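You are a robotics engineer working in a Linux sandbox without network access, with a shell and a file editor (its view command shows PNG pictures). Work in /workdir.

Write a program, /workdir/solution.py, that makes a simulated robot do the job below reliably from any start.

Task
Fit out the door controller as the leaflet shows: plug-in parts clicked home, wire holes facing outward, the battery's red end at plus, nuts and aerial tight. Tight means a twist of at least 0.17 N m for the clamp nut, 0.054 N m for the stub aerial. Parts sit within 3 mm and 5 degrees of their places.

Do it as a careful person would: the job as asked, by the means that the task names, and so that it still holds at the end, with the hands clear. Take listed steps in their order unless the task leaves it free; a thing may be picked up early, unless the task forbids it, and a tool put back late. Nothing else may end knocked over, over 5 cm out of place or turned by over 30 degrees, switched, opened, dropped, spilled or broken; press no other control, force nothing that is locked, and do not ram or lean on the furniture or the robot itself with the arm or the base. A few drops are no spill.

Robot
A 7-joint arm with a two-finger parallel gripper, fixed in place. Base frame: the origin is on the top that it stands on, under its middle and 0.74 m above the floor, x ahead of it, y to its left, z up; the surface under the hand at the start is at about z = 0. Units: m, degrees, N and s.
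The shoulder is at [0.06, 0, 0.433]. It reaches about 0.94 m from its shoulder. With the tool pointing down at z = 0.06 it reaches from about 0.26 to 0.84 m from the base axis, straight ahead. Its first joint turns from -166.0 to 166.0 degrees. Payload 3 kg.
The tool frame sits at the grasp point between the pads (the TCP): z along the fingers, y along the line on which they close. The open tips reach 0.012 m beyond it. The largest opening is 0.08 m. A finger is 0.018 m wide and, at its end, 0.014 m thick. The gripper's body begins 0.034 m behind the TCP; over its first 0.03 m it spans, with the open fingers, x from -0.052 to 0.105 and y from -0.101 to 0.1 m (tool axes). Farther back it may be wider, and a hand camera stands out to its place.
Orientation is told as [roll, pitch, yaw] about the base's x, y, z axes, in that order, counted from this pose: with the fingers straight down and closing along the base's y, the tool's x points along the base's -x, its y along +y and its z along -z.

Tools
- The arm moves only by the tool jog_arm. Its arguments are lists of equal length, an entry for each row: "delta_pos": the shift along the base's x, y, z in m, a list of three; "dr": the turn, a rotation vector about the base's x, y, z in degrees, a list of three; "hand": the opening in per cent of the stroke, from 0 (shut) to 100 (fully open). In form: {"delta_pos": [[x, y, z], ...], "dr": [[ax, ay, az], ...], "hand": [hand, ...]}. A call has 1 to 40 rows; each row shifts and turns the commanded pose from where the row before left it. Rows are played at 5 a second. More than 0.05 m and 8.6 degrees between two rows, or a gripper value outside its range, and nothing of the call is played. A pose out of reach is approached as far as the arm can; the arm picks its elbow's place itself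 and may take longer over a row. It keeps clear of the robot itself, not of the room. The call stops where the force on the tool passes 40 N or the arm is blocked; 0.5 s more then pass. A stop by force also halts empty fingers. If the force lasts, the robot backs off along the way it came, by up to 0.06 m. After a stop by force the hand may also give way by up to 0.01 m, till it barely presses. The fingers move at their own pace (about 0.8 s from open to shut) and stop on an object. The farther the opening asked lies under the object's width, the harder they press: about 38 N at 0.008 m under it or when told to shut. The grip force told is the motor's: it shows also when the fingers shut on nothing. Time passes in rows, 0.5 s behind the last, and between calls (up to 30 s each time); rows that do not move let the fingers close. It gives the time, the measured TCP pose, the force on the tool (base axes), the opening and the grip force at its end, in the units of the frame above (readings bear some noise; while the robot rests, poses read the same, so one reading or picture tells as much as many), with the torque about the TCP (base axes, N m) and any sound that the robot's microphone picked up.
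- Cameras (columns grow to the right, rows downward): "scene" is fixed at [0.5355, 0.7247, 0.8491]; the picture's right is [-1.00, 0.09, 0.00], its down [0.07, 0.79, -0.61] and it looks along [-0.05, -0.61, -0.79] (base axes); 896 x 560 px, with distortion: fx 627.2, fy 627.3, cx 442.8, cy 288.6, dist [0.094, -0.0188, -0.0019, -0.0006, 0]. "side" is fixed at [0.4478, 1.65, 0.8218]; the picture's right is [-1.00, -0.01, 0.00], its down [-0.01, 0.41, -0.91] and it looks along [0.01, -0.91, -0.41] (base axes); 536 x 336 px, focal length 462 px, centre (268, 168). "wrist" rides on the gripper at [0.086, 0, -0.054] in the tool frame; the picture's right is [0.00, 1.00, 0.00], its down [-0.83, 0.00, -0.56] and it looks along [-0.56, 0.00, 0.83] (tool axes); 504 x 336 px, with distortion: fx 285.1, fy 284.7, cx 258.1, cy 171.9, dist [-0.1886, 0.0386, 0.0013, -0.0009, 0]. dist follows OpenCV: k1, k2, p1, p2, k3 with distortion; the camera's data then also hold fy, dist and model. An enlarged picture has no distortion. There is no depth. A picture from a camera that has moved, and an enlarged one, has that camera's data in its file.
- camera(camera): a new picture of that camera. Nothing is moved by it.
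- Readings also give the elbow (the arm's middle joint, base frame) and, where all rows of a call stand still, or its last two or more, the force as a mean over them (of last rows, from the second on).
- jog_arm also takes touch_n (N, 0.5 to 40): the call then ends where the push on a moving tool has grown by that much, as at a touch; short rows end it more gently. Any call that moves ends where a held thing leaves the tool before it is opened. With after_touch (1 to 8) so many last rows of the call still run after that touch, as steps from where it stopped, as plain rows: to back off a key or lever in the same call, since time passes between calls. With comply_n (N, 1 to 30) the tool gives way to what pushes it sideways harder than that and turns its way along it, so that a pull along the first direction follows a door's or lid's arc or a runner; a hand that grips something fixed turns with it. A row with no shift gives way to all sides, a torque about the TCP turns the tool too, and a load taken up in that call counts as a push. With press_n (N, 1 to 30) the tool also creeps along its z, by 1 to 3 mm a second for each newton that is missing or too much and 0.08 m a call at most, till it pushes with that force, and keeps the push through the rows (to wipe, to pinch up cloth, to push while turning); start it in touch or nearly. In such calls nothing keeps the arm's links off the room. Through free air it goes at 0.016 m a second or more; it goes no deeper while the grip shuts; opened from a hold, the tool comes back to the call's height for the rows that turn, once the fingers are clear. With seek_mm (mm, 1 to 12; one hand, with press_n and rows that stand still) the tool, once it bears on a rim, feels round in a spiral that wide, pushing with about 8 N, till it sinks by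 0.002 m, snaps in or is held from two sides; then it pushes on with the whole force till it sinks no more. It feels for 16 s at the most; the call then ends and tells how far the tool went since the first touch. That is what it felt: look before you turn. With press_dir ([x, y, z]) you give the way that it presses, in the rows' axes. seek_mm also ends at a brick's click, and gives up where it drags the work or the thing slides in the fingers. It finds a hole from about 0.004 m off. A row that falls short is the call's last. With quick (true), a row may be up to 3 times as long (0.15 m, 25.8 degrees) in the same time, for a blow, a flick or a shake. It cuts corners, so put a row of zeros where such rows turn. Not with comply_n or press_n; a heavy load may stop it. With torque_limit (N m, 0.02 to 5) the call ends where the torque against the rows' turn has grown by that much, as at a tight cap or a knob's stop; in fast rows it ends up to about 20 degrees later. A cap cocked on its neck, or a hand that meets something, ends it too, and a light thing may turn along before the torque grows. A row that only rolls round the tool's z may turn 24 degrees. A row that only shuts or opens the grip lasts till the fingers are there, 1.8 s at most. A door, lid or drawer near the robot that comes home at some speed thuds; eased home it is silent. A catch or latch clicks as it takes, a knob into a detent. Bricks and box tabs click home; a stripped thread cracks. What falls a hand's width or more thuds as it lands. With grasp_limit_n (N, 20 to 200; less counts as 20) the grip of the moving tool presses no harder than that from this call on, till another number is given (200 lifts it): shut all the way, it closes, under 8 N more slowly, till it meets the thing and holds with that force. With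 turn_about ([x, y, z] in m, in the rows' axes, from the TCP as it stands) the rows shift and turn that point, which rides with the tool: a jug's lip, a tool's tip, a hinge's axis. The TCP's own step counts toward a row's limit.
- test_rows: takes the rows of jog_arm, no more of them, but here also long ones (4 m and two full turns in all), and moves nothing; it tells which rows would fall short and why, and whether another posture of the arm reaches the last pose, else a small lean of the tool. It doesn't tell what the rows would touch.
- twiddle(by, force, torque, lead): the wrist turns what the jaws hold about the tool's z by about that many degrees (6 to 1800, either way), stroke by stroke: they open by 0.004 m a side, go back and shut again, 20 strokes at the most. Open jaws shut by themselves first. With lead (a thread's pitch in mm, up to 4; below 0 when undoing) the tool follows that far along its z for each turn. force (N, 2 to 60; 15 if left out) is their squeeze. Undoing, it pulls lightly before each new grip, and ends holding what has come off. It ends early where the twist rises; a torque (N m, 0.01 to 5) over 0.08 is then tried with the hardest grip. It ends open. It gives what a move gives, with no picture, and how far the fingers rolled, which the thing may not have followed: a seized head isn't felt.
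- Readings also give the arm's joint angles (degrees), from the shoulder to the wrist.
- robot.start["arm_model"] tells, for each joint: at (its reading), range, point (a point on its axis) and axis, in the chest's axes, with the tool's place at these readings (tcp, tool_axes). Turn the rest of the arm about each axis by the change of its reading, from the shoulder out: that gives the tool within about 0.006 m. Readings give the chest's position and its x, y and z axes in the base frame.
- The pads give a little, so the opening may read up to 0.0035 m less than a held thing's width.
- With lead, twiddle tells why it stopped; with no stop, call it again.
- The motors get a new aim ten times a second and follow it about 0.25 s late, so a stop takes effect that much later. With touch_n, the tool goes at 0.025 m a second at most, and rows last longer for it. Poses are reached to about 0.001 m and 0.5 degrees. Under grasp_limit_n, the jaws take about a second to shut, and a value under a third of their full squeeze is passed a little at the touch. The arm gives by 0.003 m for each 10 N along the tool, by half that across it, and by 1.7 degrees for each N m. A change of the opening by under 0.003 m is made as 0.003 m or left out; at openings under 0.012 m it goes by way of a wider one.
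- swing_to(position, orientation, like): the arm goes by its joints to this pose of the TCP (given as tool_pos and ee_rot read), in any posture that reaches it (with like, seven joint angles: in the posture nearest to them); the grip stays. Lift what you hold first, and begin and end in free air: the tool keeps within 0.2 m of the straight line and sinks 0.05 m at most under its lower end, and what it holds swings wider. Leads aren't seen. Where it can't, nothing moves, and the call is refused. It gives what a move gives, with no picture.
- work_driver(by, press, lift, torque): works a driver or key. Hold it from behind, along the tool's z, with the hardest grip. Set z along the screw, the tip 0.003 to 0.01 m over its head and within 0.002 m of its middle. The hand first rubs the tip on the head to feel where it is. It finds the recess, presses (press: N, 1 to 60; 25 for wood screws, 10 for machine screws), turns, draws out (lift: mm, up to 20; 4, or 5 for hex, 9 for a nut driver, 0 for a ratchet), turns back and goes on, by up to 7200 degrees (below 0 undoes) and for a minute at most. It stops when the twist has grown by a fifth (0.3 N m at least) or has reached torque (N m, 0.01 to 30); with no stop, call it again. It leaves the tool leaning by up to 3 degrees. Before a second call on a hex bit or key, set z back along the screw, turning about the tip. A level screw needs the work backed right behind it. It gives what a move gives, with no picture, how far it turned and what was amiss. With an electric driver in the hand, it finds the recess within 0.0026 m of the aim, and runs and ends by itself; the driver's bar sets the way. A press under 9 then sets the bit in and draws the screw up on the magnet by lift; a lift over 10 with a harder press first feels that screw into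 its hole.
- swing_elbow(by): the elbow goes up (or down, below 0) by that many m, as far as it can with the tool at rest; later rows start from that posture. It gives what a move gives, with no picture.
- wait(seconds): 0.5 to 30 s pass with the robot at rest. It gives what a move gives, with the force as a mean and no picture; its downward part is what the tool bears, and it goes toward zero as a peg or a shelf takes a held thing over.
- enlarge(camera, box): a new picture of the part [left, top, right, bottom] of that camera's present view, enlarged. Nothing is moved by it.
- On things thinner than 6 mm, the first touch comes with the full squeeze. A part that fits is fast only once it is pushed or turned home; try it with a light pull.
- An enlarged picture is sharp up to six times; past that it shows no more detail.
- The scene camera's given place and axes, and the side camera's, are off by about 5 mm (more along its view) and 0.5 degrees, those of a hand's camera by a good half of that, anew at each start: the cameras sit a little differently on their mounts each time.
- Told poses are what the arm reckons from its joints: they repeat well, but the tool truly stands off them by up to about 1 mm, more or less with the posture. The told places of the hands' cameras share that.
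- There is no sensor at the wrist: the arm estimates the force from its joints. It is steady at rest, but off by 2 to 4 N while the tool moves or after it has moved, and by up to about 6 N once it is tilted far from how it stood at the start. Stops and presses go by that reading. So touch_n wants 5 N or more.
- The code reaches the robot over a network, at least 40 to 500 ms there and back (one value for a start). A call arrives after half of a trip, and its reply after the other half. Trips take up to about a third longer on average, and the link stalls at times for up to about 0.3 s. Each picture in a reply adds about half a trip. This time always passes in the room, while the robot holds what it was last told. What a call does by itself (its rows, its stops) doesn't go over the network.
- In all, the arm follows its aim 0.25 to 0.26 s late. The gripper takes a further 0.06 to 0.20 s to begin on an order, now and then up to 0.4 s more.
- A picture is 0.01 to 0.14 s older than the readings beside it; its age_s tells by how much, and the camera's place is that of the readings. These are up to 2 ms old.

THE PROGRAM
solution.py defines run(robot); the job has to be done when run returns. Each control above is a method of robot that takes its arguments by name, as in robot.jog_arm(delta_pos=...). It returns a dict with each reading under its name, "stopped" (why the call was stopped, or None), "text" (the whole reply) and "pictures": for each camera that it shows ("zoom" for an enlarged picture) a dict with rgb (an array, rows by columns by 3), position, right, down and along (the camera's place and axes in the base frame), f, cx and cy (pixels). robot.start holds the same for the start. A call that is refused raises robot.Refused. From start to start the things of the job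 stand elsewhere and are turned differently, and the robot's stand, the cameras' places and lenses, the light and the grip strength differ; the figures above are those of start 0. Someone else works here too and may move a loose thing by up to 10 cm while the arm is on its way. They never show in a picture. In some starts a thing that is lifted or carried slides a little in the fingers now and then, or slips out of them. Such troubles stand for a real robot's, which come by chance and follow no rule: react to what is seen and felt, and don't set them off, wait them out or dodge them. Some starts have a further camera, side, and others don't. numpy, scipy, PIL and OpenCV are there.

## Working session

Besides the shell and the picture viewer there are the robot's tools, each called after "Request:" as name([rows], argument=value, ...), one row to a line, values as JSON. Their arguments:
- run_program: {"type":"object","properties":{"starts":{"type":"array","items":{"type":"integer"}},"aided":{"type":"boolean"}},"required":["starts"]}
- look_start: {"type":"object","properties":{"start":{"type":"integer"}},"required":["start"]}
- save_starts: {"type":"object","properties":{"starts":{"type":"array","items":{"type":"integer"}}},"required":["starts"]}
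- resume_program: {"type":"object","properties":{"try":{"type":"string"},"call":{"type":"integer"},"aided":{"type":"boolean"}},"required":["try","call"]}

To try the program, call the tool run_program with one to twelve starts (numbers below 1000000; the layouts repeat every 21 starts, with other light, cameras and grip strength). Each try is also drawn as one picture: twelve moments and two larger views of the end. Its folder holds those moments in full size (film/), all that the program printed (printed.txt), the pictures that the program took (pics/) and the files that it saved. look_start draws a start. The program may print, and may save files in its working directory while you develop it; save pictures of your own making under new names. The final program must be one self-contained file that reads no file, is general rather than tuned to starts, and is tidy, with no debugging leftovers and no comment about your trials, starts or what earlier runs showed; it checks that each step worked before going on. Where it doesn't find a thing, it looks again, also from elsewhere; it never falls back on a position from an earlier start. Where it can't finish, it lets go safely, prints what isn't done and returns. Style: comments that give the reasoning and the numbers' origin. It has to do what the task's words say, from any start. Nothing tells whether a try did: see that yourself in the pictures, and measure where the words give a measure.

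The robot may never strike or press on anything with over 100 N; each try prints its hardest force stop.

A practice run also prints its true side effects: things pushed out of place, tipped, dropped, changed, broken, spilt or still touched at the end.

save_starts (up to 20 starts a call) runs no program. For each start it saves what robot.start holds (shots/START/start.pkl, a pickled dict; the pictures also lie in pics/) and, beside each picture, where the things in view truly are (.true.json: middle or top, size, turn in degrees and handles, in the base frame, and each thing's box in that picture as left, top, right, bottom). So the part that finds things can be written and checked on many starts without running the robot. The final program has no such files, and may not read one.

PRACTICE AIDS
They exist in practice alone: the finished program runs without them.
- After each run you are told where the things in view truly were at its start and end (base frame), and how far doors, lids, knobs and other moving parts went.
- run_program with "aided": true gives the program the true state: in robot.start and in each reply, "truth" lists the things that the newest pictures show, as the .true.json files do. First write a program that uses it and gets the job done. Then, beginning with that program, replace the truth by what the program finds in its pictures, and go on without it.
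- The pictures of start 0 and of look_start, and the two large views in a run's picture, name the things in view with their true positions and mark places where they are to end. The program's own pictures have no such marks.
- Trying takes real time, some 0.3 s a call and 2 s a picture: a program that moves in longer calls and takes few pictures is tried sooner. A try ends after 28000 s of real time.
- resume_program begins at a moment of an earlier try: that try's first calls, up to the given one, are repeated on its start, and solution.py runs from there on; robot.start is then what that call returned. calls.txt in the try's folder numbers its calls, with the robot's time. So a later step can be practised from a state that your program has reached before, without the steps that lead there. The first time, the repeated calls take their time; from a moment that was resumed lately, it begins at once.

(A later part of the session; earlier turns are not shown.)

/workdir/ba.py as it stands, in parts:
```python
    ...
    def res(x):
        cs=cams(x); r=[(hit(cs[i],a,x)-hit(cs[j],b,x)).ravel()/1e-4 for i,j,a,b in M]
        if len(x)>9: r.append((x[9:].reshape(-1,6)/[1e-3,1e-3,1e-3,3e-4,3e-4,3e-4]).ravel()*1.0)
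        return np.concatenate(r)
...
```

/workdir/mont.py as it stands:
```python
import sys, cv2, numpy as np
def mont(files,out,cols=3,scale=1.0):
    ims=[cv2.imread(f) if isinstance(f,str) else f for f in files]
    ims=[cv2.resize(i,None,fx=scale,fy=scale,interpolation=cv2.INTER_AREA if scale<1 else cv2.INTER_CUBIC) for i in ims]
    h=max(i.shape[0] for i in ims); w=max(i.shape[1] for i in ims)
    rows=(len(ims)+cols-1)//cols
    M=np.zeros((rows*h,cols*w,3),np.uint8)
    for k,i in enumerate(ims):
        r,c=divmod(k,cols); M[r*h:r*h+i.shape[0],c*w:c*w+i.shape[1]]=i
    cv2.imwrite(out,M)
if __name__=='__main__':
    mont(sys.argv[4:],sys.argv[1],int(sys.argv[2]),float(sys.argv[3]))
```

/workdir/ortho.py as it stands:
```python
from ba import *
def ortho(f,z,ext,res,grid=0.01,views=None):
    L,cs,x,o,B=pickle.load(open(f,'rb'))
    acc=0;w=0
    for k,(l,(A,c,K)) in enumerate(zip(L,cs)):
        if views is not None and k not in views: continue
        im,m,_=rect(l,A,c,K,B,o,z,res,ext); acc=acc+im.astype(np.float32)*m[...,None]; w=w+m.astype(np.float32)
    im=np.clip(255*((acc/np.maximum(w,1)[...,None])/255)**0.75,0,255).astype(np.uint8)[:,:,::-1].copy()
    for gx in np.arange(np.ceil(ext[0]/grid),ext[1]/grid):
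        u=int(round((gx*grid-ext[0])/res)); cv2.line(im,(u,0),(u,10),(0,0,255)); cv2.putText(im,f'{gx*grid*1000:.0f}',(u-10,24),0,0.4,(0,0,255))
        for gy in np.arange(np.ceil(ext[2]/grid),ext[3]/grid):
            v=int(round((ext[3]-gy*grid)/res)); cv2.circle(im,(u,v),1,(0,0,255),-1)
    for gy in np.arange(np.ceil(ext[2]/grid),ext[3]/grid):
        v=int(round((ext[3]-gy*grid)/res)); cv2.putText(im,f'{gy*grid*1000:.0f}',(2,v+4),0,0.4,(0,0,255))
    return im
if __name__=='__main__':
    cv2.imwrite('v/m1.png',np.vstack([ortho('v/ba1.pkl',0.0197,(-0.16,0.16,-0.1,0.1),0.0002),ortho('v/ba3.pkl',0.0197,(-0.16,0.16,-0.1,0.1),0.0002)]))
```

View /workdir/v/m1.png

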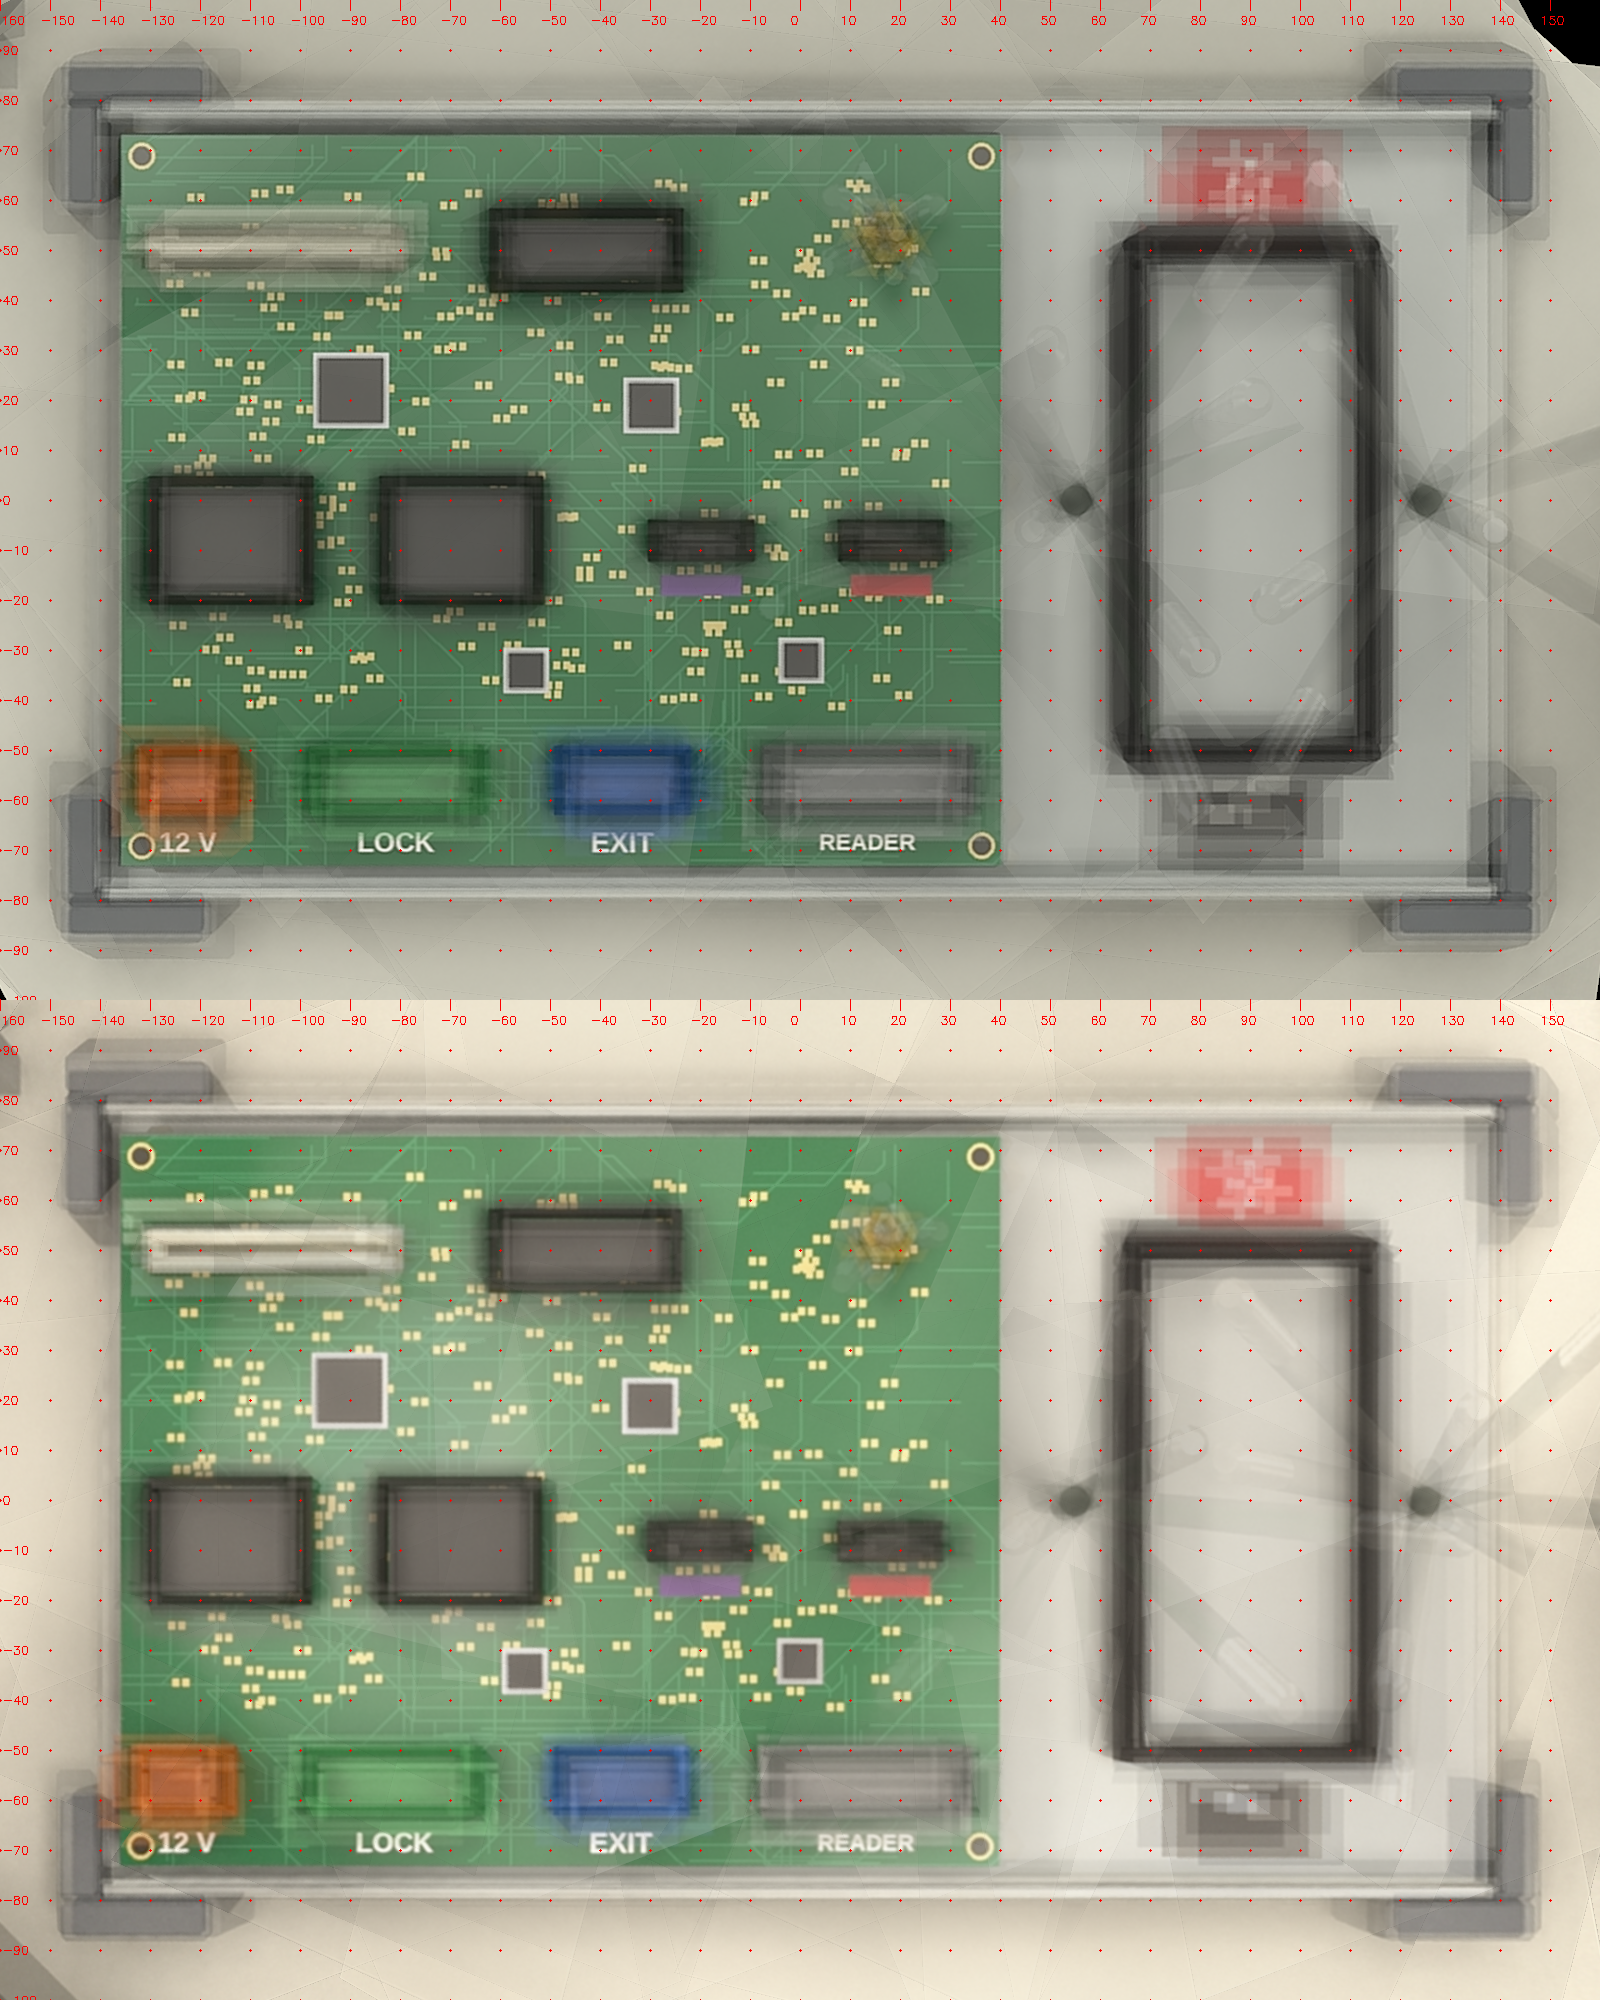

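```bash
cd /workdir && python3 -c "
import pickle,numpy as np
for f in ('v/ba1.pkl','v/ba3.pkl'):
    x=pickle.load(open(f,'rb'))[2]; print(np.degrees(x[:3]).round(3),(x[3:7]*1000).round(2),np.degrees(x[7:9]).round(3))"
```

```text
[ 0.296 -0.192 -0.197] [ 0.9  -1.5   1.36 19.61] [0.059 0.059]
[ 0.035 -0.245  0.003] [-1.03 -0.35  4.2  19.74] [0.024 0.05 ]
```

```bash
mkdir -p /workdir/src && cd /workdir
cat > src/a_geometry.py <<'EOF'
import itertools

import cv2
import numpy as np
from scipy import ndimage
from scipy.spatial import ConvexHull, cKDTree
from scipy.spatial.transform import Rotation

MM = 0.001
X, Y, Z = np.eye(3)


# ---------------------------------------------------------------- poses (4 x 4, metres)

def turn(axis, degrees):
    return Rotation.from_rotvec(np.radians(degrees) * np.asarray(axis, float)).as_matrix()


def pose(p=(0, 0, 0), R=None):
    T = np.eye(4)
    T[:3, 3] = p
    if R is not None:
        T[:3, :3] = R
    return T


def inv(T):
    return pose(-T[:3, :3].T @ T[:3, 3], T[:3, :3].T)


def apply(T, points):
    return np.asarray(points) @ T[:3, :3].T + T[:3, 3]


def shifted(T, d):
    return pose(T[:3, 3] + d, T[:3, :3])


def nudged(T, step):
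    """T shifted by step[:3] and turned about its own origin by the rotation vector step[3:]."""
    return pose(T[:3, 3] + step[:3], Rotation.from_rotvec(step[3:]).as_matrix() @ T[:3, :3])


def difference(A, B):
    """The step that nudges B into A."""
    return np.r_[A[:3, 3] - B[:3, 3], Rotation.from_matrix(A[:3, :3] @ B[:3, :3].T).as_rotvec()]


def apart(A, B):
    """Distance (m) and angle (degrees) between two poses."""
    d = difference(A, B)
    return np.linalg.norm(d[:3]), np.degrees(np.linalg.norm(d[3:]))


def unit(v):
    return v / np.maximum(np.linalg.norm(v, axis=-1, keepdims=True), 1e-12)


# ---------------------------------------------------------------- shapes made of convex pieces

CORNERS = np.array(list(itertools.product((-1.0, 1.0), repeat=3)))


class Piece:
    """A convex solid of one paint, given by its corners in mm."""

    def __init__(self, corners, paint, detail=False):
        self.paint, self.detail = paint, detail
        hull = ConvexHull(corners)
        _, first, face = np.unique(hull.equations.round(5) + 0.0, axis=0, return_index=True, return_inverse=True)
        face = face.ravel()
        self.corners = np.asarray(corners)[hull.vertices] * MM
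        self.planes = hull.equations[first] * [1, 1, 1, MM]
        self.low, self.high = self.corners.min(0), self.corners.max(0)
        pairs = [(i, k, j) for i, near in enumerate(hull.neighbors) for k, j in enumerate(near) if face[i] < face[j]]
        self.edges = np.array([hull.points[np.delete(hull.simplices[i], k)] for i, k, _ in pairs]) * MM
        self.sides = np.array([self.planes[[face[i], face[j]], :3] for i, _, j in pairs])


def box(x, y, size_x, size_y, z0, z1, paint, bevel=0.0, detail=False):
    half = np.array([size_x, size_y, z1 - z0]) / 2
    corners = [CORNERS * (half - bevel * (1 - axis)) for axis in np.eye(3)] if bevel else [CORNERS * half]
    return Piece(np.vstack(corners) + [x, y, (z0 + z1) / 2], paint, detail)


def lathe(x, y, profile, paint, sides=20, detail=False):
    """A round piece from (radius, height) pairs."""
    a = np.arange(sides) * 2 * np.pi / sides
    rings = [np.c_[x + r * np.cos(a), y + r * np.sin(a), np.full(sides, z)] for r, z in profile]
    return Piece(np.vstack(rings), paint, detail)


def hidden(points, eye, pieces):
    """Which points have a piece between them and the eye."""
    out = np.zeros(len(points), bool)
    ray = eye - points
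    ray = ray / np.linalg.norm(ray, axis=1, keepdims=True)
    for piece in pieces:
        to = (piece.low + piece.high) / 2 - points
        miss = (to * to).sum(1) - np.maximum((to * ray).sum(1), 0) ** 2
        i = np.flatnonzero((miss < ((piece.high - piece.low) ** 2).sum() / 4) & ~out)
        if len(i):
            height = points[i] @ piece.planes[:, :3].T + piece.planes[:, 3] + 0.03 * MM
            rate = ray[i] @ piece.planes[:, :3].T + 1e-12
            t = -height / rate
            out[i] = np.where(rate < 0, t, 0).max(1).clip(0) < np.where(rate > 0, t, 9).min(1)
    return out


class Shape:
    """Pieces with their edges cut into short strokes that a picture's edges can be matched to."""

    def __init__(self, pieces, stroke=2.0 * MM):
        self.pieces = pieces
        self.corners = np.vstack([p.corners for p in pieces])
        self.low, self.high = self.corners.min(0), self.corners.max(0)
        self.middle, self.size = (self.low + self.high) / 2, self.high - self.low
        self.radius = np.linalg.norm(self.corners - self.middle, axis=1).max()
        edges = np.vstack([p.edges for p in pieces])
        length = np.linalg.norm(edges[:, 1] - edges[:, 0], axis=1)
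        count = np.where(length < 0.5 * MM, 0, np.ceil(length / stroke)).astype(int)
        edge = np.repeat(np.arange(len(edges)), count)
        share = (np.concatenate([np.arange(n) for n in count]) + 0.5) / count[edge]
        span = edges[edge, 1] - edges[edge, 0]
        self.points = edges[edge, 0] + share[:, None] * span
        self.strokes = span / count[edge, None]
        self.sides = np.vstack([p.sides for p in pieces])[edge]
        # Between the facets of a round piece there is no edge to see, except on its outline.
        self.sharp = (self.sides[:, 0] * self.sides[:, 1]).sum(1) < 0.85

    def visible(self, T, view, blockers=()):
        """Indices of the strokes in sight, and which of them lie on a piece's outline."""
        eye = apply(inv(T), view.eye)
        facing = np.einsum('nkc,nc->nk', self.sides, unit(eye - self.points)) > 0.02
        outline = facing[:, 0] != facing[:, 1]
        i = np.flatnonzero(outline | (facing[:, 0] & self.sharp))
        i = i[view.shows(apply(T, self.points[i]))]
        i = i[~hidden(self.points[i], eye, self.pieces)]
        for shape, U in blockers:
            i = i[~hidden(apply(inv(U) @ T, self.points[i]), apply(inv(U), view.eye), shape.pieces)]
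        return i, outline[i]
EOF
cat > src/c_vision.py <<'EOF'


# ---------------------------------------------------------------- pictures and fitting shapes to them

class View:
    """An undistorted picture and the camera's pose (x right, y down, z along)."""

    def __init__(self, rgb, f, centre, T):
        self.rgb, self.f, self.centre, self.T = rgb, f, np.asarray(centre, float), T
        self.size = np.array(rgb.shape[1::-1])
        self._edges = None

    @property
    def eye(self):
        return self.T[:3, 3]

    def project(self, points):
        c = (np.asarray(points) - self.eye) @ self.T[:3, :3]
        return c[..., :2] / np.maximum(c[..., 2:], 1e-3) * self.f + self.centre

    def shows(self, points, border=2):
        uv = self.project(points)
        return ((uv >= border) & (uv <= self.size - 1 - border)).all(-1)

    def scale(self, point):
        """Pixels per metre at a point."""
        return self.f / max((point - self.eye) @ self.T[:3, 2], 0.02)

    def rays(self, uv):
        xy = (np.asarray(uv, float) - self.centre) / self.f
        return np.concatenate([xy, np.ones_like(xy[..., :1])], -1) @ self.T[:3, :3].T

    def on_level(self, uv, z):
        ray = self.rays(uv)
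        return self.eye + ray * (z - self.eye[2]) / ray[..., 2:]

    @property
    def edges(self):
        """Edge points to a fraction of a pixel: place, unit normal and a weight from 0 to 1."""
        if self._edges is None:
            smooth = cv2.GaussianBlur(self.rgb.astype(np.float32), (0, 0), 1.0)
            gx, gy = cv2.Sobel(smooth, -1, 1, 0, scale=0.125), cv2.Sobel(smooth, -1, 0, 1, scale=0.125)
            xx, yy, xy = (gx * gx).mean(2), (gy * gy).mean(2), (gx * gy).mean(2)
            strength = np.sqrt((xx + yy + np.hypot(xx - yy, 2 * xy)) / 2)
            # Grain sets the floor; soft shadows on bright ground stay under the part that grows with brightness.
            floor = 2.0 * np.percentile(strength[::3, ::3], 35) + 0.35 + 0.006 * smooth.mean(2)
            v, u = np.nonzero(strength[2:-2, 2:-2] > floor[2:-2, 2:-2])
            v, u = v + 2, u + 2
            angle = 0.5 * np.arctan2(2 * xy[v, u], xx[v, u] - yy[v, u])
            n = np.c_[np.cos(angle), np.sin(angle)]
            here = strength[v, u]
            ahead, behind = (ndimage.map_coordinates(strength, [v + s * n[:, 1], u + s * n[:, 0]], order=1)
                             for s in (1, -1))
            # Sharpening leaves faint echoes beside a strong edge.
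            strongest = cv2.dilate(strength, np.ones((7, 7), np.uint8))[v, u]
            peak = (here > ahead) & (here >= behind) & (here > 0.22 * strongest)
            offset = 0.5 * (ahead - behind) / np.maximum(2 * here - ahead - behind, 1e-6)
            place = np.c_[u, v] + offset[:, None] * n
            weight = 1 - floor[v, u] / here
            self._edges = place[peak], n[peak], weight[peak]
        return self._edges


def match(shape, T, view, index, sigma):
    """Shares the picture's edge points out among the strokes `index`, within about sigma (m).

    Gives per stroke the edge length found and its mean offset (both in m), and the
    derivative of that offset by a nudge of T.
    """
    points, strokes = apply(T, shape.points[index]), shape.strokes[index] @ T[:3, :3].T
    uv = view.project(points)
    span = view.project(points + strokes / 2) - view.project(points - strokes / 2)
    length, along = np.linalg.norm(span, axis=1), unit(span)
    normal = along[:, ::-1] * [-1, 1]
    scale = view.scale(points.mean(0))
    s = max(sigma * scale, 0.6)
    place, n, weight = view.edges
    near = np.flatnonzero(((place > uv.min(0) - 3 * s - 9) & (place < uv.max(0) + 3 * s + 9)).all(1))
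    every = int(np.clip(s / 1.5, 1, 5))
    near = near[::every]
    place, n, weight = place[near], n[near], weight[near] * every
    # The direction is searched together with the place, as a doubled angle since an edge has no sense.
    reach = length.max() / 2 + 3 * s

    def key(p, m):
        return np.c_[p, 0.9 * reach * (m[:, 0] ** 2 - m[:, 1] ** 2), 1.8 * reach * m[:, 0] * m[:, 1]]

    _, j = cKDTree(key(uv, normal)).query(key(place, n), k=5, distance_upper_bound=1.2 * reach)
    i, slot = np.nonzero(j < len(uv))
    j = j[i, slot]
    d = place[i] - uv[j]
    across, beyond = (d * normal[j]).sum(1), np.maximum(np.abs((d * along[j]).sum(1)) - length[j] / 2, 0)
    skew = (n[i] * along[j]).sum(1) / (0.12 + 0.1 * min(sigma / MM, 1.5))
    fit = np.exp(-0.5 * ((across / s) ** 2 + (beyond / (0.5 * s)) ** 2 + skew ** 2))
    share = weight[i] * fit / (np.bincount(i, fit, len(place))[i] + 0.2)
    found = np.bincount(j, share, len(uv))
    offset = np.bincount(j, share * across, len(uv)) / np.maximum(found, 1e-9)
    c = (points - view.eye) @ view.T[:3, :3]
    pull = np.c_[normal, -(normal * c[:, :2]).sum(1) / c[:, 2]] * (view.f / scale / c[:, 2:]) @ view.T[:3, :3].T
    return found / scale, offset / scale, np.c_[pull, np.cross(points - T[:3, 3], pull)], length / scale


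def refine(shape, T, views, sigmas, prior=None, blockers=None):
    """Moves the shape onto the edges in the views, from coarse to fine (sigmas in mm).

    prior is (pose, information matrix). Gives the pose and the information that the views hold on it.
    """
    blockers = blockers or [()] * len(views)
    info, seen_at, sight = np.zeros((6, 6)), None, None
    for sigma in sigmas:
        if seen_at is None or np.abs(difference(T, seen_at) / [1, 1, 1, 40, 40, 40]).max() > 1.2 * MM:
            sight, seen_at = [shape.visible(T, v, b)[0] for v, b in zip(views, blockers)], T
        info, pull = np.zeros((6, 6)), np.zeros(6)
        for view, index in zip(views, sight):
            if len(index) > 3:
                found, offset, J, length = match(shape, T, view, index, sigma * MM)
                # Each 4 mm of edge counts as one measurement that is good to sigma.
                w = np.minimum(found, 1.5 * length) / (4 * MM) / (sigma * MM) ** 2
                info += (J.T * w) @ J
                pull += (J.T * w) @ offset
        A = info + np.diag([1, 1, 1, shape.radius ** 2, shape.radius ** 2, shape.radius ** 2]) / (4 * sigma * MM) ** 2
        if prior is not None:
            A = A + prior[1]
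            pull += prior[1] @ difference(prior[0], T)
        T = nudged(T, np.linalg.solve(A, pull))
    return T, info
EOF
cat > dv.py <<'EOF'
"dev helpers: load the sources, views from logs, overlays"
import glob,pickle,os,time
for _f in sorted(glob.glob('/workdir/src/*.py')): exec(compile(open(_f).read(),_f,'exec'))
from mont import mont
def campose(pic):
    U,_,V=np.linalg.svd(np.array([pic['right'],pic['down'],pic['along']]).T); return pose(pic['position'],U@V)
def mkview(pic,corr=np.eye(4),off=0.5):
    return View(pic['rgb'],pic['f'],[pic['cx']-off,pic['cy']-off],campose(pic)@corr)
def overlay(view,items,k=2,edges=False,gamma=0.7,crop=None):
    im=(255*(view.rgb/255.)**gamma).astype(np.uint8)[:,:,::-1]
    im=cv2.resize(im,None,fx=k,fy=k,interpolation=cv2.INTER_CUBIC)
    f=lambda p:tuple(np.round(((p+0.5)*k-0.5)*16).astype(int).tolist())
    if edges:
        for p,w in zip(view.edges[0],view.edges[2]): cv2.circle(im,f(p),0,(0,int(255*w),255),-1,shift=4)
    for it in items:
        sh,T=it[:2]; i,o=sh.visible(T,view,it[2] if len(it)>2 else ())
        a=view.project(apply(T,sh.points[i]-sh.strokes[i]*.3));b=view.project(apply(T,sh.points[i]+sh.strokes[i]*.3))
        for p,q in zip(a,b): cv2.line(im,f(p),f(q),(255,0,255) if len(it)<4 else it[3],1,cv2.LINE_AA,4)
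    if crop is not None:
        c=(view.project(crop[0])*k).astype(int); r=int(crop[1]*view.scale(crop[0])*k)
        im=im[max(0,c[1]-r):c[1]+r,max(0,c[0]-r):c[0]+r]
    return im
def explained(shape,T,view,sigma=0.15,blockers=()):
    i,o=shape.visible(T,view,blockers)
    if len(i)<4: return 0
    found,off,J,l=match(shape,T,view,i,sigma*MM)
    return (np.minimum(found,1.2*l)*np.exp(-0.5*(off/(sigma*MM))**2)).sum()/MM
EOF
cat > t1.py <<'EOF'
from dv import *
def plug(n,W=None,by=15,nz=8,top=23,nx=1,ny=9,bv=1,nbv=1,hx=5,hz0=11,hz1=19,sr=2.2,sz=1):
    W=W or 7.5*n
    P=[box(0,0,W,by,nz,top,'c',bv),box(0,0,W-nx,ny,0,nz,'c',nbv)]
    for k in range(n):
        x=(k-(n-1)/2)*7.5
        P+=[box(x,-by/2,hx,0.6,hz0,hz1,'black'),lathe(x,0,[(sr,top),(sr,top+sz)],'steel',10)]
    return Shape(P)
def relay(W=28,D=21,bz=7,top=32,bv=1,cx=0,cy=0,bbv=1):
    return Shape([box(0,0,W,D,0,bz,'black',bbv),box(0,0,W-cx,D-cy,bz,top,'c',bv)])
def fuse(W=19,D=6,bz=9,top=21,bv=1,bx=4.7,bw=5,bt=1.2):
    return Shape([box(0,0,W,D,bz,top,'c',bv)]+[box(s*bx,0,bw,bt,0,bz,'steel',0.3) for s in(-1,1)])
def radio(W=40,D=26,hz=8,pz=9.6,top=19,cx=37,cy=23,bv=1,hx=34,hy=12):
    return Shape([box(0,0,hx,hy,0,hz,'black'),box(0,0,W,D,hz,pz,'red'),box(0,0,cx,cy,pz,top,'steel',bv)])
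if __name__=='__main__':
    L=pickle.load(open('runs/005_start7/log.pkl','rb'))
    import json
    T0=json.load(open('shots/7/pics/000_scene.true.json'))['things']
    shapes={'orange terminal plug':plug(2),'blue terminal plug':plug(3),'green terminal plug':plug(4),'grey terminal plug':plug(5),'lock relay':relay(),'red plug-in fuse':fuse(),'purple plug-in fuse':fuse(),'radio module':radio()}
    G=Rotation.create_group('O').as_matrix()
    out=[];res=[]
    for k in range(0,60,4):
        n=L[k]['name']
        if n not in shapes: continue
        V=[mkview(l['pic']) for l in L[k:k+4]]
        t=min([t for t in T0 if t['name']==n],key=lambda t:np.linalg.norm(V[0].project(t['centre'])-V[0].size/2))
        sh=shapes[n];best=[];t0=time.time()
        for g in G:
            if abs(g[2,2]-np.cos(np.radians(t['tilt'])))>0.5: continue
            R=turn(Z,t['yaw'])@g; T=pose(t['centre']-R@sh.middle,R)
            T,_=refine(sh,T,V,[2,2,1.5,1.2,1,0.7,0.5,0.4])
            best.append((sum(explained(sh,T,v,0.4) for v in V),T))
        best.sort(key=lambda b:-b[0]);T=best[0][1]
        print(n,[int(b[0]) for b in best[:5]],apply(T,sh.middle).round(4),t['centre'],round(time.time()-t0,1))
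        res.append((n,k,T))
        out+=[overlay(v,[(sh,T)],1.5,True,crop=(apply(T,sh.middle),0.02)) for v in V[:2]]
    pickle.dump(res,open('v/poses7.pkl','wb'))
    mont(out,'v/m1.png',4)
EOF
python3 t1.py
```

```text
radio module [575, 575, 171, 171] [ 0.2149 -0.3901  0.0197] [0.216, -0.39, 0.018] 0.7
red plug-in fuse [212, 212, 141, 141, 133] [ 0.2595 -0.3273  0.0125] [0.26, -0.327, 0.011] 1.6
lock relay [362, 362, 260, 260, 253] [ 0.391  -0.2208  0.0212] [0.391, -0.22, 0.019] 1.9
purple plug-in fuse [191, 191, 117, 117, 115] [ 0.4571 -0.1874  0.0035] [0.458, -0.189, 0.003] 1.6
orange terminal plug [204, 193, 192, 185, 161] [0.4284 0.0495 0.0182] [0.428, 0.051, 0.016] 1.6
lock relay [329, 329, 242, 242, 239] [0.6416 0.1014 0.0132] [0.641, 0.103, 0.011] 1.4
blue terminal plug [276, 264, 227, 205, 200] [0.4584 0.0817 0.0189] [0.457, 0.083, 0.016] 1.7
grey terminal plug [431, 399, 230, 208, 156] [0.3902 0.0911 0.0198] [0.39, 0.093, 0.018] 2.1
green terminal plug [299, 274, 165, 157, 152] [0.3758 0.2569 0.0105] [0.375, 0.258, 0.008] 1.7
```

View /workdir/v/m1.png

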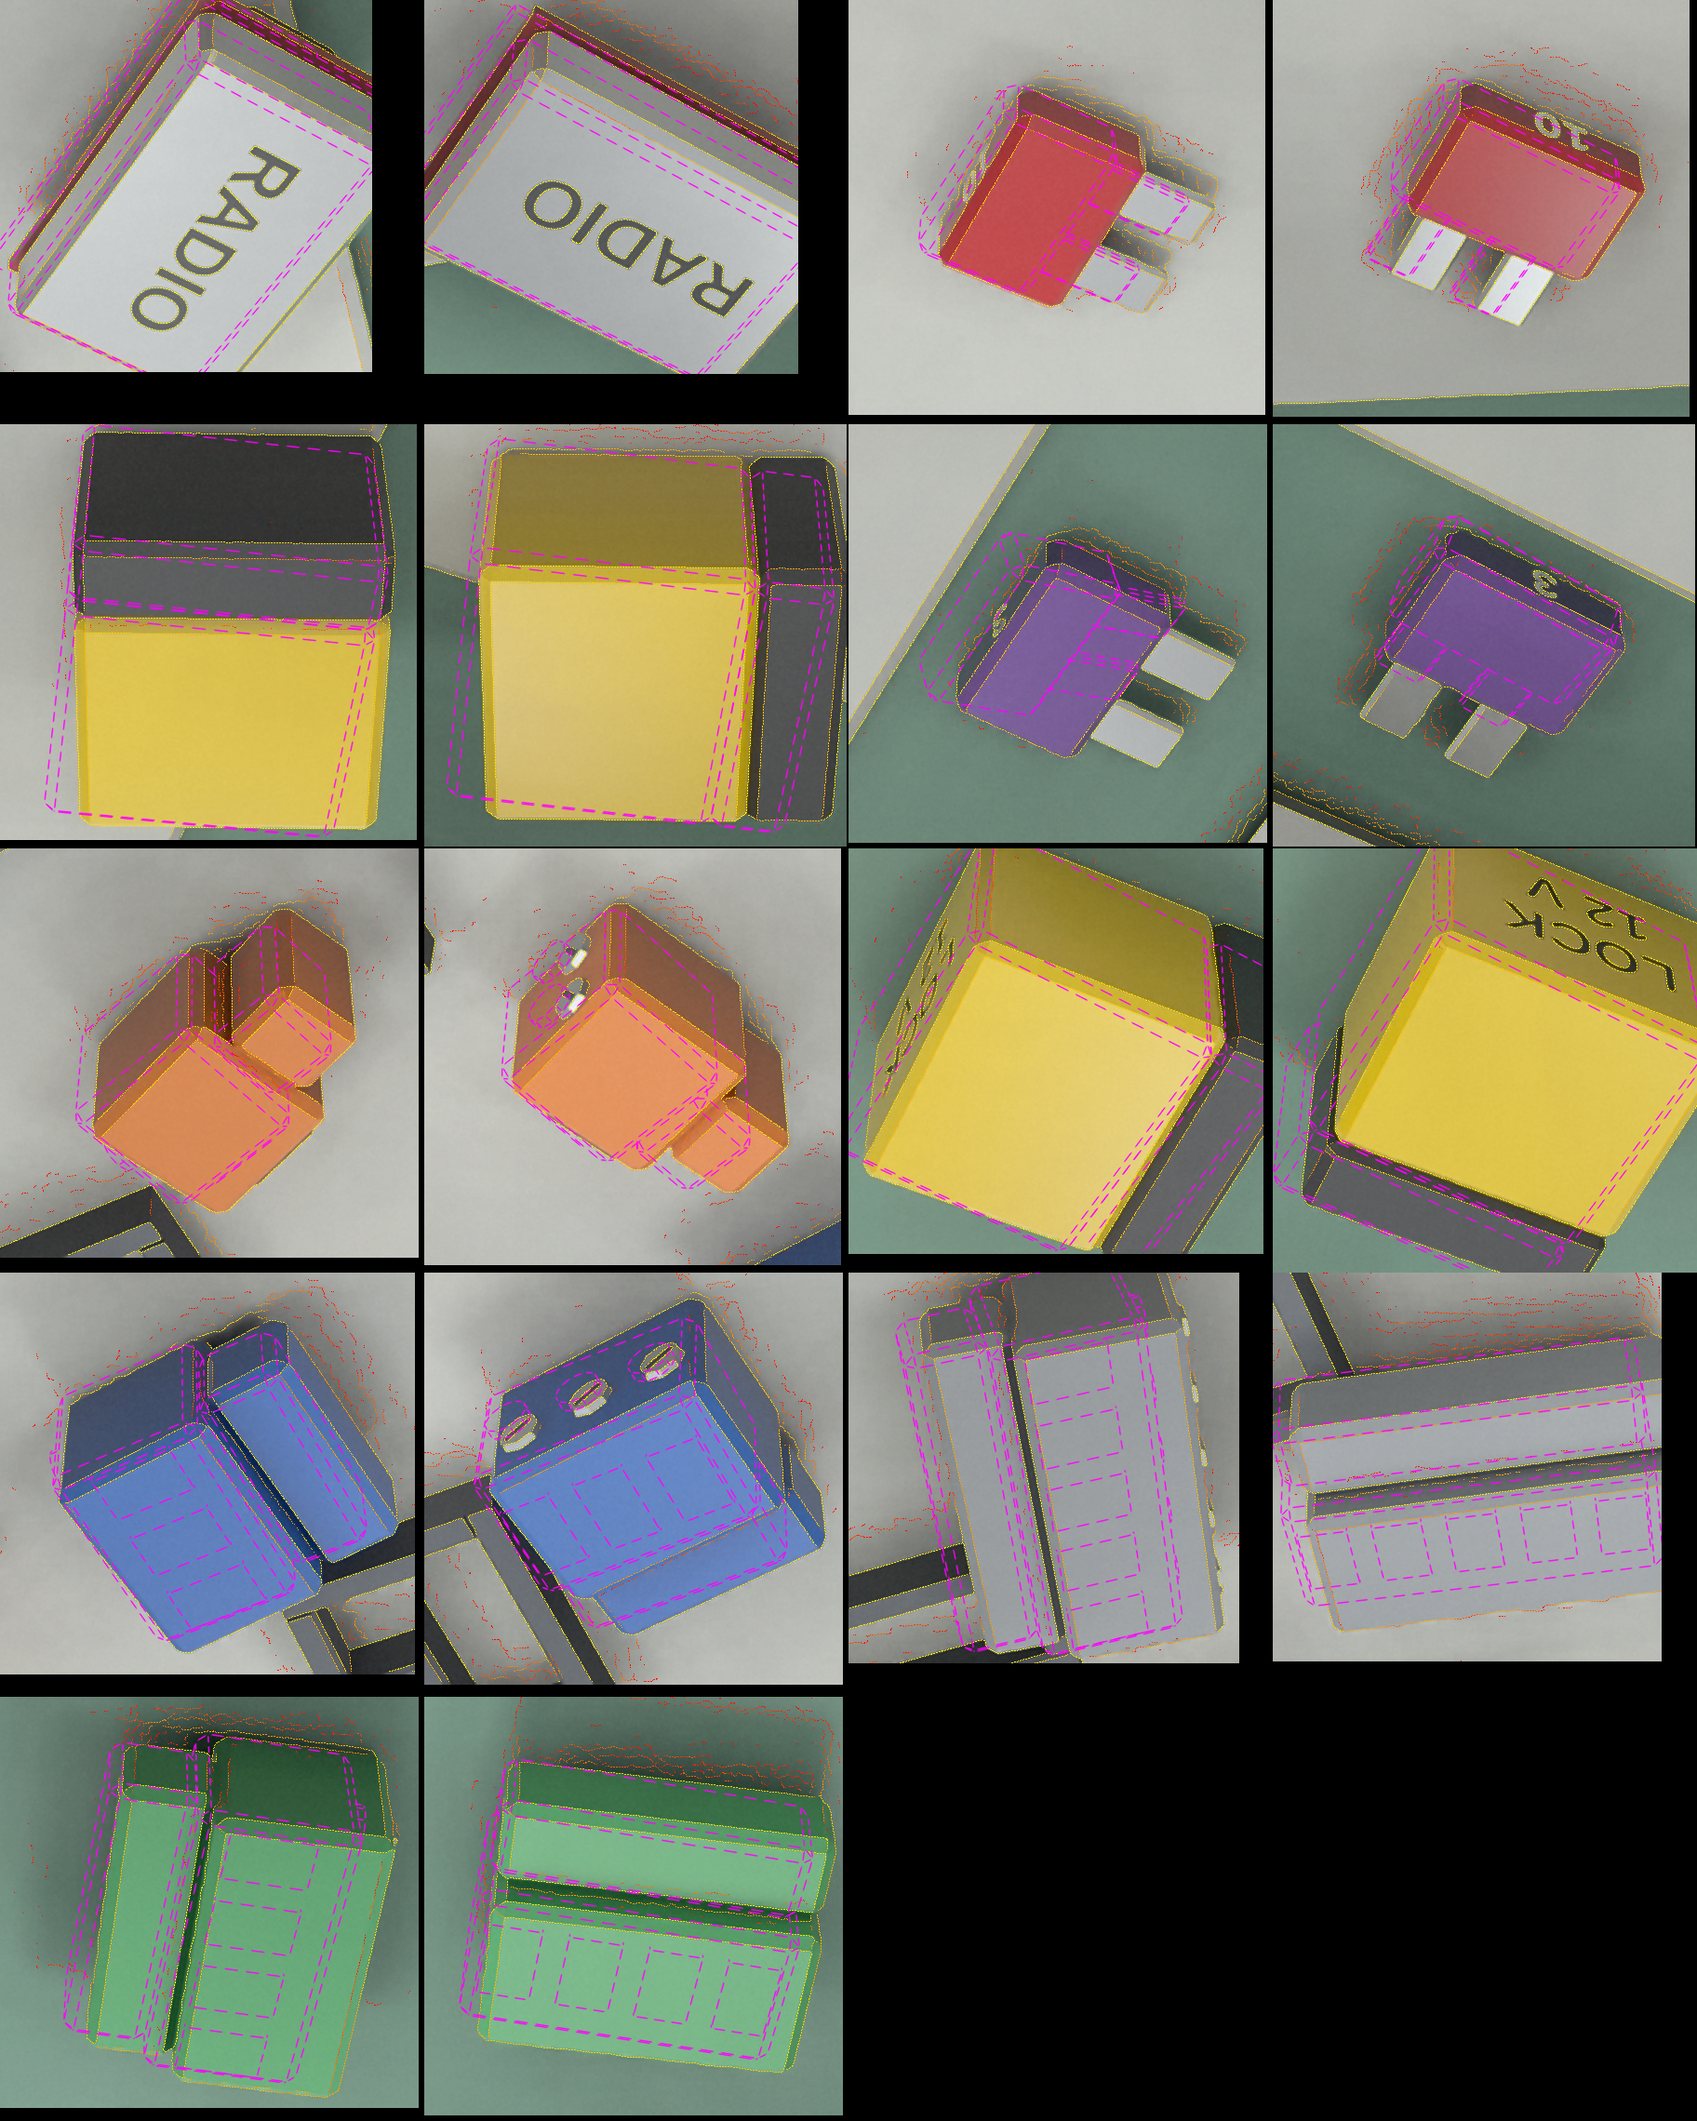

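```bash
cd /workdir && python3 - <<'EOF'
s=open('src/c_vision.py').read()
old=s[s.index("            ahead, behind = (ndimage"):s.index("            self._edges = place[peak]")]
new='''            ahead, behind, far_ahead, far_behind = (
                ndimage.map_coordinates(strength, [v + s * n[:, 1], u + s * n[:, 0]], order=1) for s in (1, -1, 3, -3))
            # A shadow's slope is wide, an edge's narrow; and sharpening leaves faint echoes beside a strong edge.
            rise = here - np.minimum(far_ahead, far_behind)
            strongest = cv2.dilate(strength, np.ones((7, 7), np.uint8))[v, u]
            peak = (here > ahead) & (here >= behind) & (rise > 0.8 * floor[v, u]) & (here > 0.22 * strongest)
            offset = 0.5 * (ahead - behind) / np.maximum(2 * here - ahead - behind, 1e-6)
            place = np.c_[u, v] + offset[:, None] * n
            weight = 1 - 0.7 * floor[v, u] / np.maximum(rise, 1e-6)
'''
s=s.replace(old,new)
old=s[s.index("def refine("):]
new='''def evidence(shape, T, view, index, sigma):
    """The normal equations that one view gives for a nudge of T (sigma in mm)."""
    if len(index) < 4:
        return np.zeros((6, 6)), np.zeros(6)
    found, offset, J, length = match(shape, T, view, index, sigma * MM)
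    # Each 4 mm of edge counts as one measurement that is good to sigma.
    weighted = J.T * np.minimum(found, 1.5 * length) / (4 * MM) / (sigma * MM) ** 2
    return weighted @ J, weighted @ offset


def refine(shape, T, views, sigmas, prior=None, blockers=None):
    """Moves the shape onto the edges in the views, from coarse to fine (sigmas in mm).

    prior is (pose, information matrix). Gives the pose and the information that the views hold on it.
    """
    blockers = blockers or [()] * len(views)
    info, seen_at, sight = np.zeros((6, 6)), None, None
    lever = np.repeat([1, shape.radius], 3)
    for sigma in sigmas:
        if seen_at is None or np.abs(difference(T, seen_at) * lever).max() > 1.2 * MM:
            sight, seen_at = [shape.visible(T, v, b)[0] for v, b in zip(views, blockers)], T
        sums = [evidence(shape, T, view, index, sigma) for view, index in zip(views, sight)]
        info, pull = sum(s[0] for s in sums), sum(s[1] for s in sums)
        A = info + np.diag(lever / (4 * sigma * MM)) ** 2
        if prior is not None:
            A, pull = A + prior[1], pull + prior[1] @ difference(prior[0], T)
        T = nudged(T, np.linalg.solve(A, pull))
    return T, info
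'''
s=s.replace(old,new)
open('src/c_vision.py','w').write(s)
EOF
cat >> dv.py <<'EOF'
def skewm(d): return np.array([[0,-d[2],d[1]],[d[2],0,-d[0]],[-d[1],d[0],0]])
def joint(items,corr,sigmas,zprior=None):
    "items: [shape,T,views(with .T0)] ; returns corr"
    for sg in sigmas:
        n=len(items);A=np.zeros((6+6*n,)*2);b=np.zeros(6+6*n)
        A[:6,:6]+=np.diag(1/np.array([.003]*3+[.006]*3)**2); b[:6]-=A[:6,:6]@difference(corr,np.eye(4))
        for k,it in enumerate(items):
            sh,T,V=it[:3]
            for v in V:
                v.T=v.T0@corr
                I,p=evidence(sh,T,v,sh.visible(T,v)[0],sg)
                R=v.T0[:3,:3];G=np.zeros((6,6+6*n));G[:3,:3]=-R;G[:3,3:6]=skewm(T[:3,3]-v.eye)@R;G[3:,3:6]=-R;G[:,6+6*k:12+6*k]=np.eye(6)
                A+=G.T@I@G;b+=G.T@p
            A[6+6*k:12+6*k,6+6*k:12+6*k]+=np.diag(np.repeat([1,sh.radius],3)/(4*sg*MM))**2
            if len(it)>3 and it[3] is not None:
                A[8+6*k,8+6*k]+=1/(0.0002)**2; b[8+6*k]+=(it[3]-apply(T,sh.middle)[2])/(0.0002)**2
        x=np.linalg.solve(A,b);corr=nudged(corr,x[:6])
        for k,it in enumerate(items): it[1]=nudged(it[1],x[6+6*k:12+6*k])
    for it in items:
        for v in it[2]: v.T=v.T0@corr
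    return corr
def fitdims(make,par,sets,names=None,rounds=(0.5,0.3,0.2,0.15,0.12),free=True,show=True):
    "sets: list of [T,view] each with own pose. Gauss-Newton on dims by numeric derivative of stroke points"
    par=dict(par);names=names or list(par)
    for sg in rounds:
      for rep in range(2):
        sh=make(**par);D=[]
        for k in names:
            s2=make(**{**par,k:par[k]+0.02})
            tr=cKDTree(np.c_[s2.points,0.003*np.abs(unit(s2.strokes)),0.002*s2.sides.sum(1)]);d,j=tr.query(np.c_[sh.points,0.003*np.abs(unit(sh.strokes)),0.002*sh.sides.sum(1)])
            dd=s2.points[j]-sh.points;t=unit(sh.strokes);dd-=t*(dd*t).sum(1,keepdims=True);dd[np.linalg.norm(dd,axis=1)>0.1*MM]=0
            D.append(dd/0.02)
        D=np.array(D);A=np.eye(len(names))*1/(3*sg)**2;b=np.zeros(len(names));keep=[]
        for st in sets:
            T,v=st[:2];i=sh.visible(T,v)[0]
            if len(i)<4: keep.append(None);continue
            found,off,J,l=match(sh,T,v,i,sg*MM);w=np.minimum(found,1.5*l)/(4*MM)/(sg*MM)**2
            Jd=np.einsum('knc,nc->nk',D[:,i]@T[:3,:3].T,J[:,:3])
            P=np.diag(1/np.array([0.0003]*3+[0.004]*3)**2)*(1 if free else 1e4)
            Ai=np.linalg.inv((J.T*w)@J+P);bp=(J.T*w)@off+P@difference(st[2],T);C=(J.T*w)@Jd
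            A+=(Jd.T*w)@Jd-C.T@Ai@C;b+=(Jd.T*w)@off-C.T@Ai@bp;keep.append((Ai,bp,C))
        x=np.linalg.solve(A,b)
        for k,d in zip(names,x): par[k]+=d
        for st,kp in zip(sets,keep):
            if kp: st[0]=nudged(st[0],kp[0]@(kp[1]-kp[2]@x))
    sd=np.sqrt(np.diag(np.linalg.inv(A)))
    if show: print(' '.join(f'{k}={par[k]:.2f}'+('?' if s>0.1 else '') for k,s in zip(names,sd)))
    return par
def defaults(f):
    import inspect
    return {k:p.default for k,p in inspect.signature(f).parameters.items() if isinstance(p.default,(int,float))}
EOF
cat > t2.py <<'EOF'
from t1 import *
import json
L=pickle.load(open('runs/005_start7/log.pkl','rb'))
T0=json.load(open('shots/7/pics/000_scene.true.json'))['things']
P=lambda n:(lambda **k:plug(n,**k))
mk={'orange terminal plug':(P(2),dict(defaults(plug),W=15)),'blue terminal plug':(P(3),dict(defaults(plug),W=22.5)),'green terminal plug':(P(4),dict(defaults(plug),W=30)),'grey terminal plug':(P(5),dict(defaults(plug),W=37.5)),'lock relay':(relay,defaults(relay)),'red plug-in fuse':(fuse,defaults(fuse)),'purple plug-in fuse':(fuse,defaults(fuse)),'radio module':(radio,defaults(radio))}
G=Rotation.create_group('O').as_matrix()
corr=pose([-0.0025,0,0.0]);items=[]
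for rnd in range(2):
  items=[]
  for k in range(0,60,4):
    n=L[k]['name']
    if n not in mk: continue
    V=[mkview(l['pic']) for l in L[k:k+4]]
    for v in V: v.T0=v.T;v.T=v.T0@corr
    t=min([t for t in T0 if t['name']==n],key=lambda t:np.linalg.norm(V[0].project(t['centre'])-V[0].size/2))
    sh=mk[n][0](**mk[n][1]);best=[]
    for g in G:
        if abs(g[2,2]-np.cos(np.radians(t['tilt'])))>0.5: continue
        R=turn(Z,t['yaw'])@g; T=pose(t['centre']-R@sh.middle,R)
        T,_=refine(sh,T,V,[2,1.5,1.2,1,0.7,0.5,0.4,.3])
        best.append((sum(explained(sh,T,v,0.3) for v in V),T))
    best.sort(key=lambda b:-b[0]);T=best[0][1]
    if rnd: print(n,[int(b[0]) for b in best[:5]],apply(T,sh.middle).round(4),t['centre'])
    items.append([sh,T,V,{'lock relay':(np.mean(t['foot_top_z']) if t['foot_top_z'][0]>0 else 0.0105),'red plug-in fuse':0.011,'purple plug-in fuse':0.003}.get(n),n])
  corr=joint(items,corr,[2,2,1.5,1.5,1,1,.7,.7,.5,.5,.3,.3,.3]);print((difference(corr,np.eye(4))*[1e3,1e3,1e3,57,57,57]).round(2))
out=[]
for it in items:
    print(it[4],end=': ')
    sets=[[it[1],v,it[1]] for v in it[2]]
    par=fitdims(mk[it[4]][0],mk[it[4]][1],sets);sh=mk[it[4]][0](**par)
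    out+=[overlay(v,[(sh,T)],1.2,crop=(apply(T,sh.middle),0.019)) for T,v,_ in sets[1:3]]
pickle.dump(corr,open('v/corr7.pkl','wb'))
mont(out,'v/m1.png',6)
EOF
python3 t2.py
```

```text
[-0.79 -0.13  9.14  0.39 -0.37 -0.27]
radio module [668, 668, 129, 129] [ 0.2153 -0.3904  0.0178] [0.216, -0.39, 0.018]
red plug-in fuse [373, 373, 138, 138, 105] [ 0.2597 -0.3277  0.0109] [0.26, -0.327, 0.011]
lock relay [577, 577, 478, 478, 378] [ 0.3911 -0.2209  0.0184] [0.391, -0.22, 0.019]
purple plug-in fuse [377, 377, 104, 104, 101] [ 0.4585 -0.1903  0.0031] [0.458, -0.189, 0.003]
orange terminal plug [370, 330, 231, 226, 207] [0.4287 0.05   0.0151] [0.428, 0.051, 0.016]
lock relay [594, 594, 495, 495, 313] [0.6413 0.1016 0.0106] [0.641, 0.103, 0.011]
blue terminal plug [486, 479, 234, 220, 220] [0.4581 0.0816 0.0162] [0.457, 0.083, 0.016]
grey terminal plug [652, 647, 324, 309, 167] [0.3909 0.0923 0.0175] [0.39, 0.093, 0.018]
green terminal plug [510, 498, 217, 213, 198] [0.3764 0.257  0.0083] [0.375, 0.258, 0.008]
[-0.8  -0.07  9.16  0.41 -0.37 -0.27]
radio module: W=39.10 D=25.39 hz=7.76? pz=9.36? top=18.34? cx=37.21 cy=24.49 bv=1.00 hx=32.83? hy=11.73?
red plug-in fuse: W=18.59 D=6.06 bz=8.11 top=20.82 bv=0.98 bx=4.55 bw=5.01 bt=1.06
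lock relay: W=27.35 D=20.38 bz=7.79 top=31.28 bv=0.97 cx=-0.02 cy=-0.55? bbv=0.97
purple plug-in fuse: W=18.62 D=5.93 bz=8.14 top=20.92 bv=1.00 bx=4.54 bw=5.00 bt=1.07?
orange terminal plug: by=15.61 nz=8.16 top=23.84 nx=0.61? ny=8.87 bv=0.96 nbv=0.97 hx=5.52? hz0=11.04? hz1=19.16? sr=2.95? sz=0.30? W=15.14?
lock relay: W=27.47 D=19.91? bz=7.74 top=31.95 bv=0.94 cx=-0.00 cy=-0.54? bbv=0.97
blue terminal plug: by=15.88 nz=8.21 top=23.86 nx=0.03 ny=8.99? bv=0.99 nbv=0.96 hx=5.26 hz0=10.72? hz1=19.00? sr=1.07? sz=0.14 W=22.04
grey terminal plug: by=15.90 nz=8.14 top=23.80 nx=0.02 ny=8.83 bv=0.97 nbv=0.94 hx=4.68? hz0=9.07 hz1=19.02? sr=0.84? sz=0.29? W=36.69
green terminal plug: by=15.66 nz=8.25 top=23.92 nx=0.00 ny=9.02 bv=0.99 nbv=0.98 hx=4.87 hz0=9.22 hz1=19.04? sr=1.04? sz=-0.06? W=29.35
```

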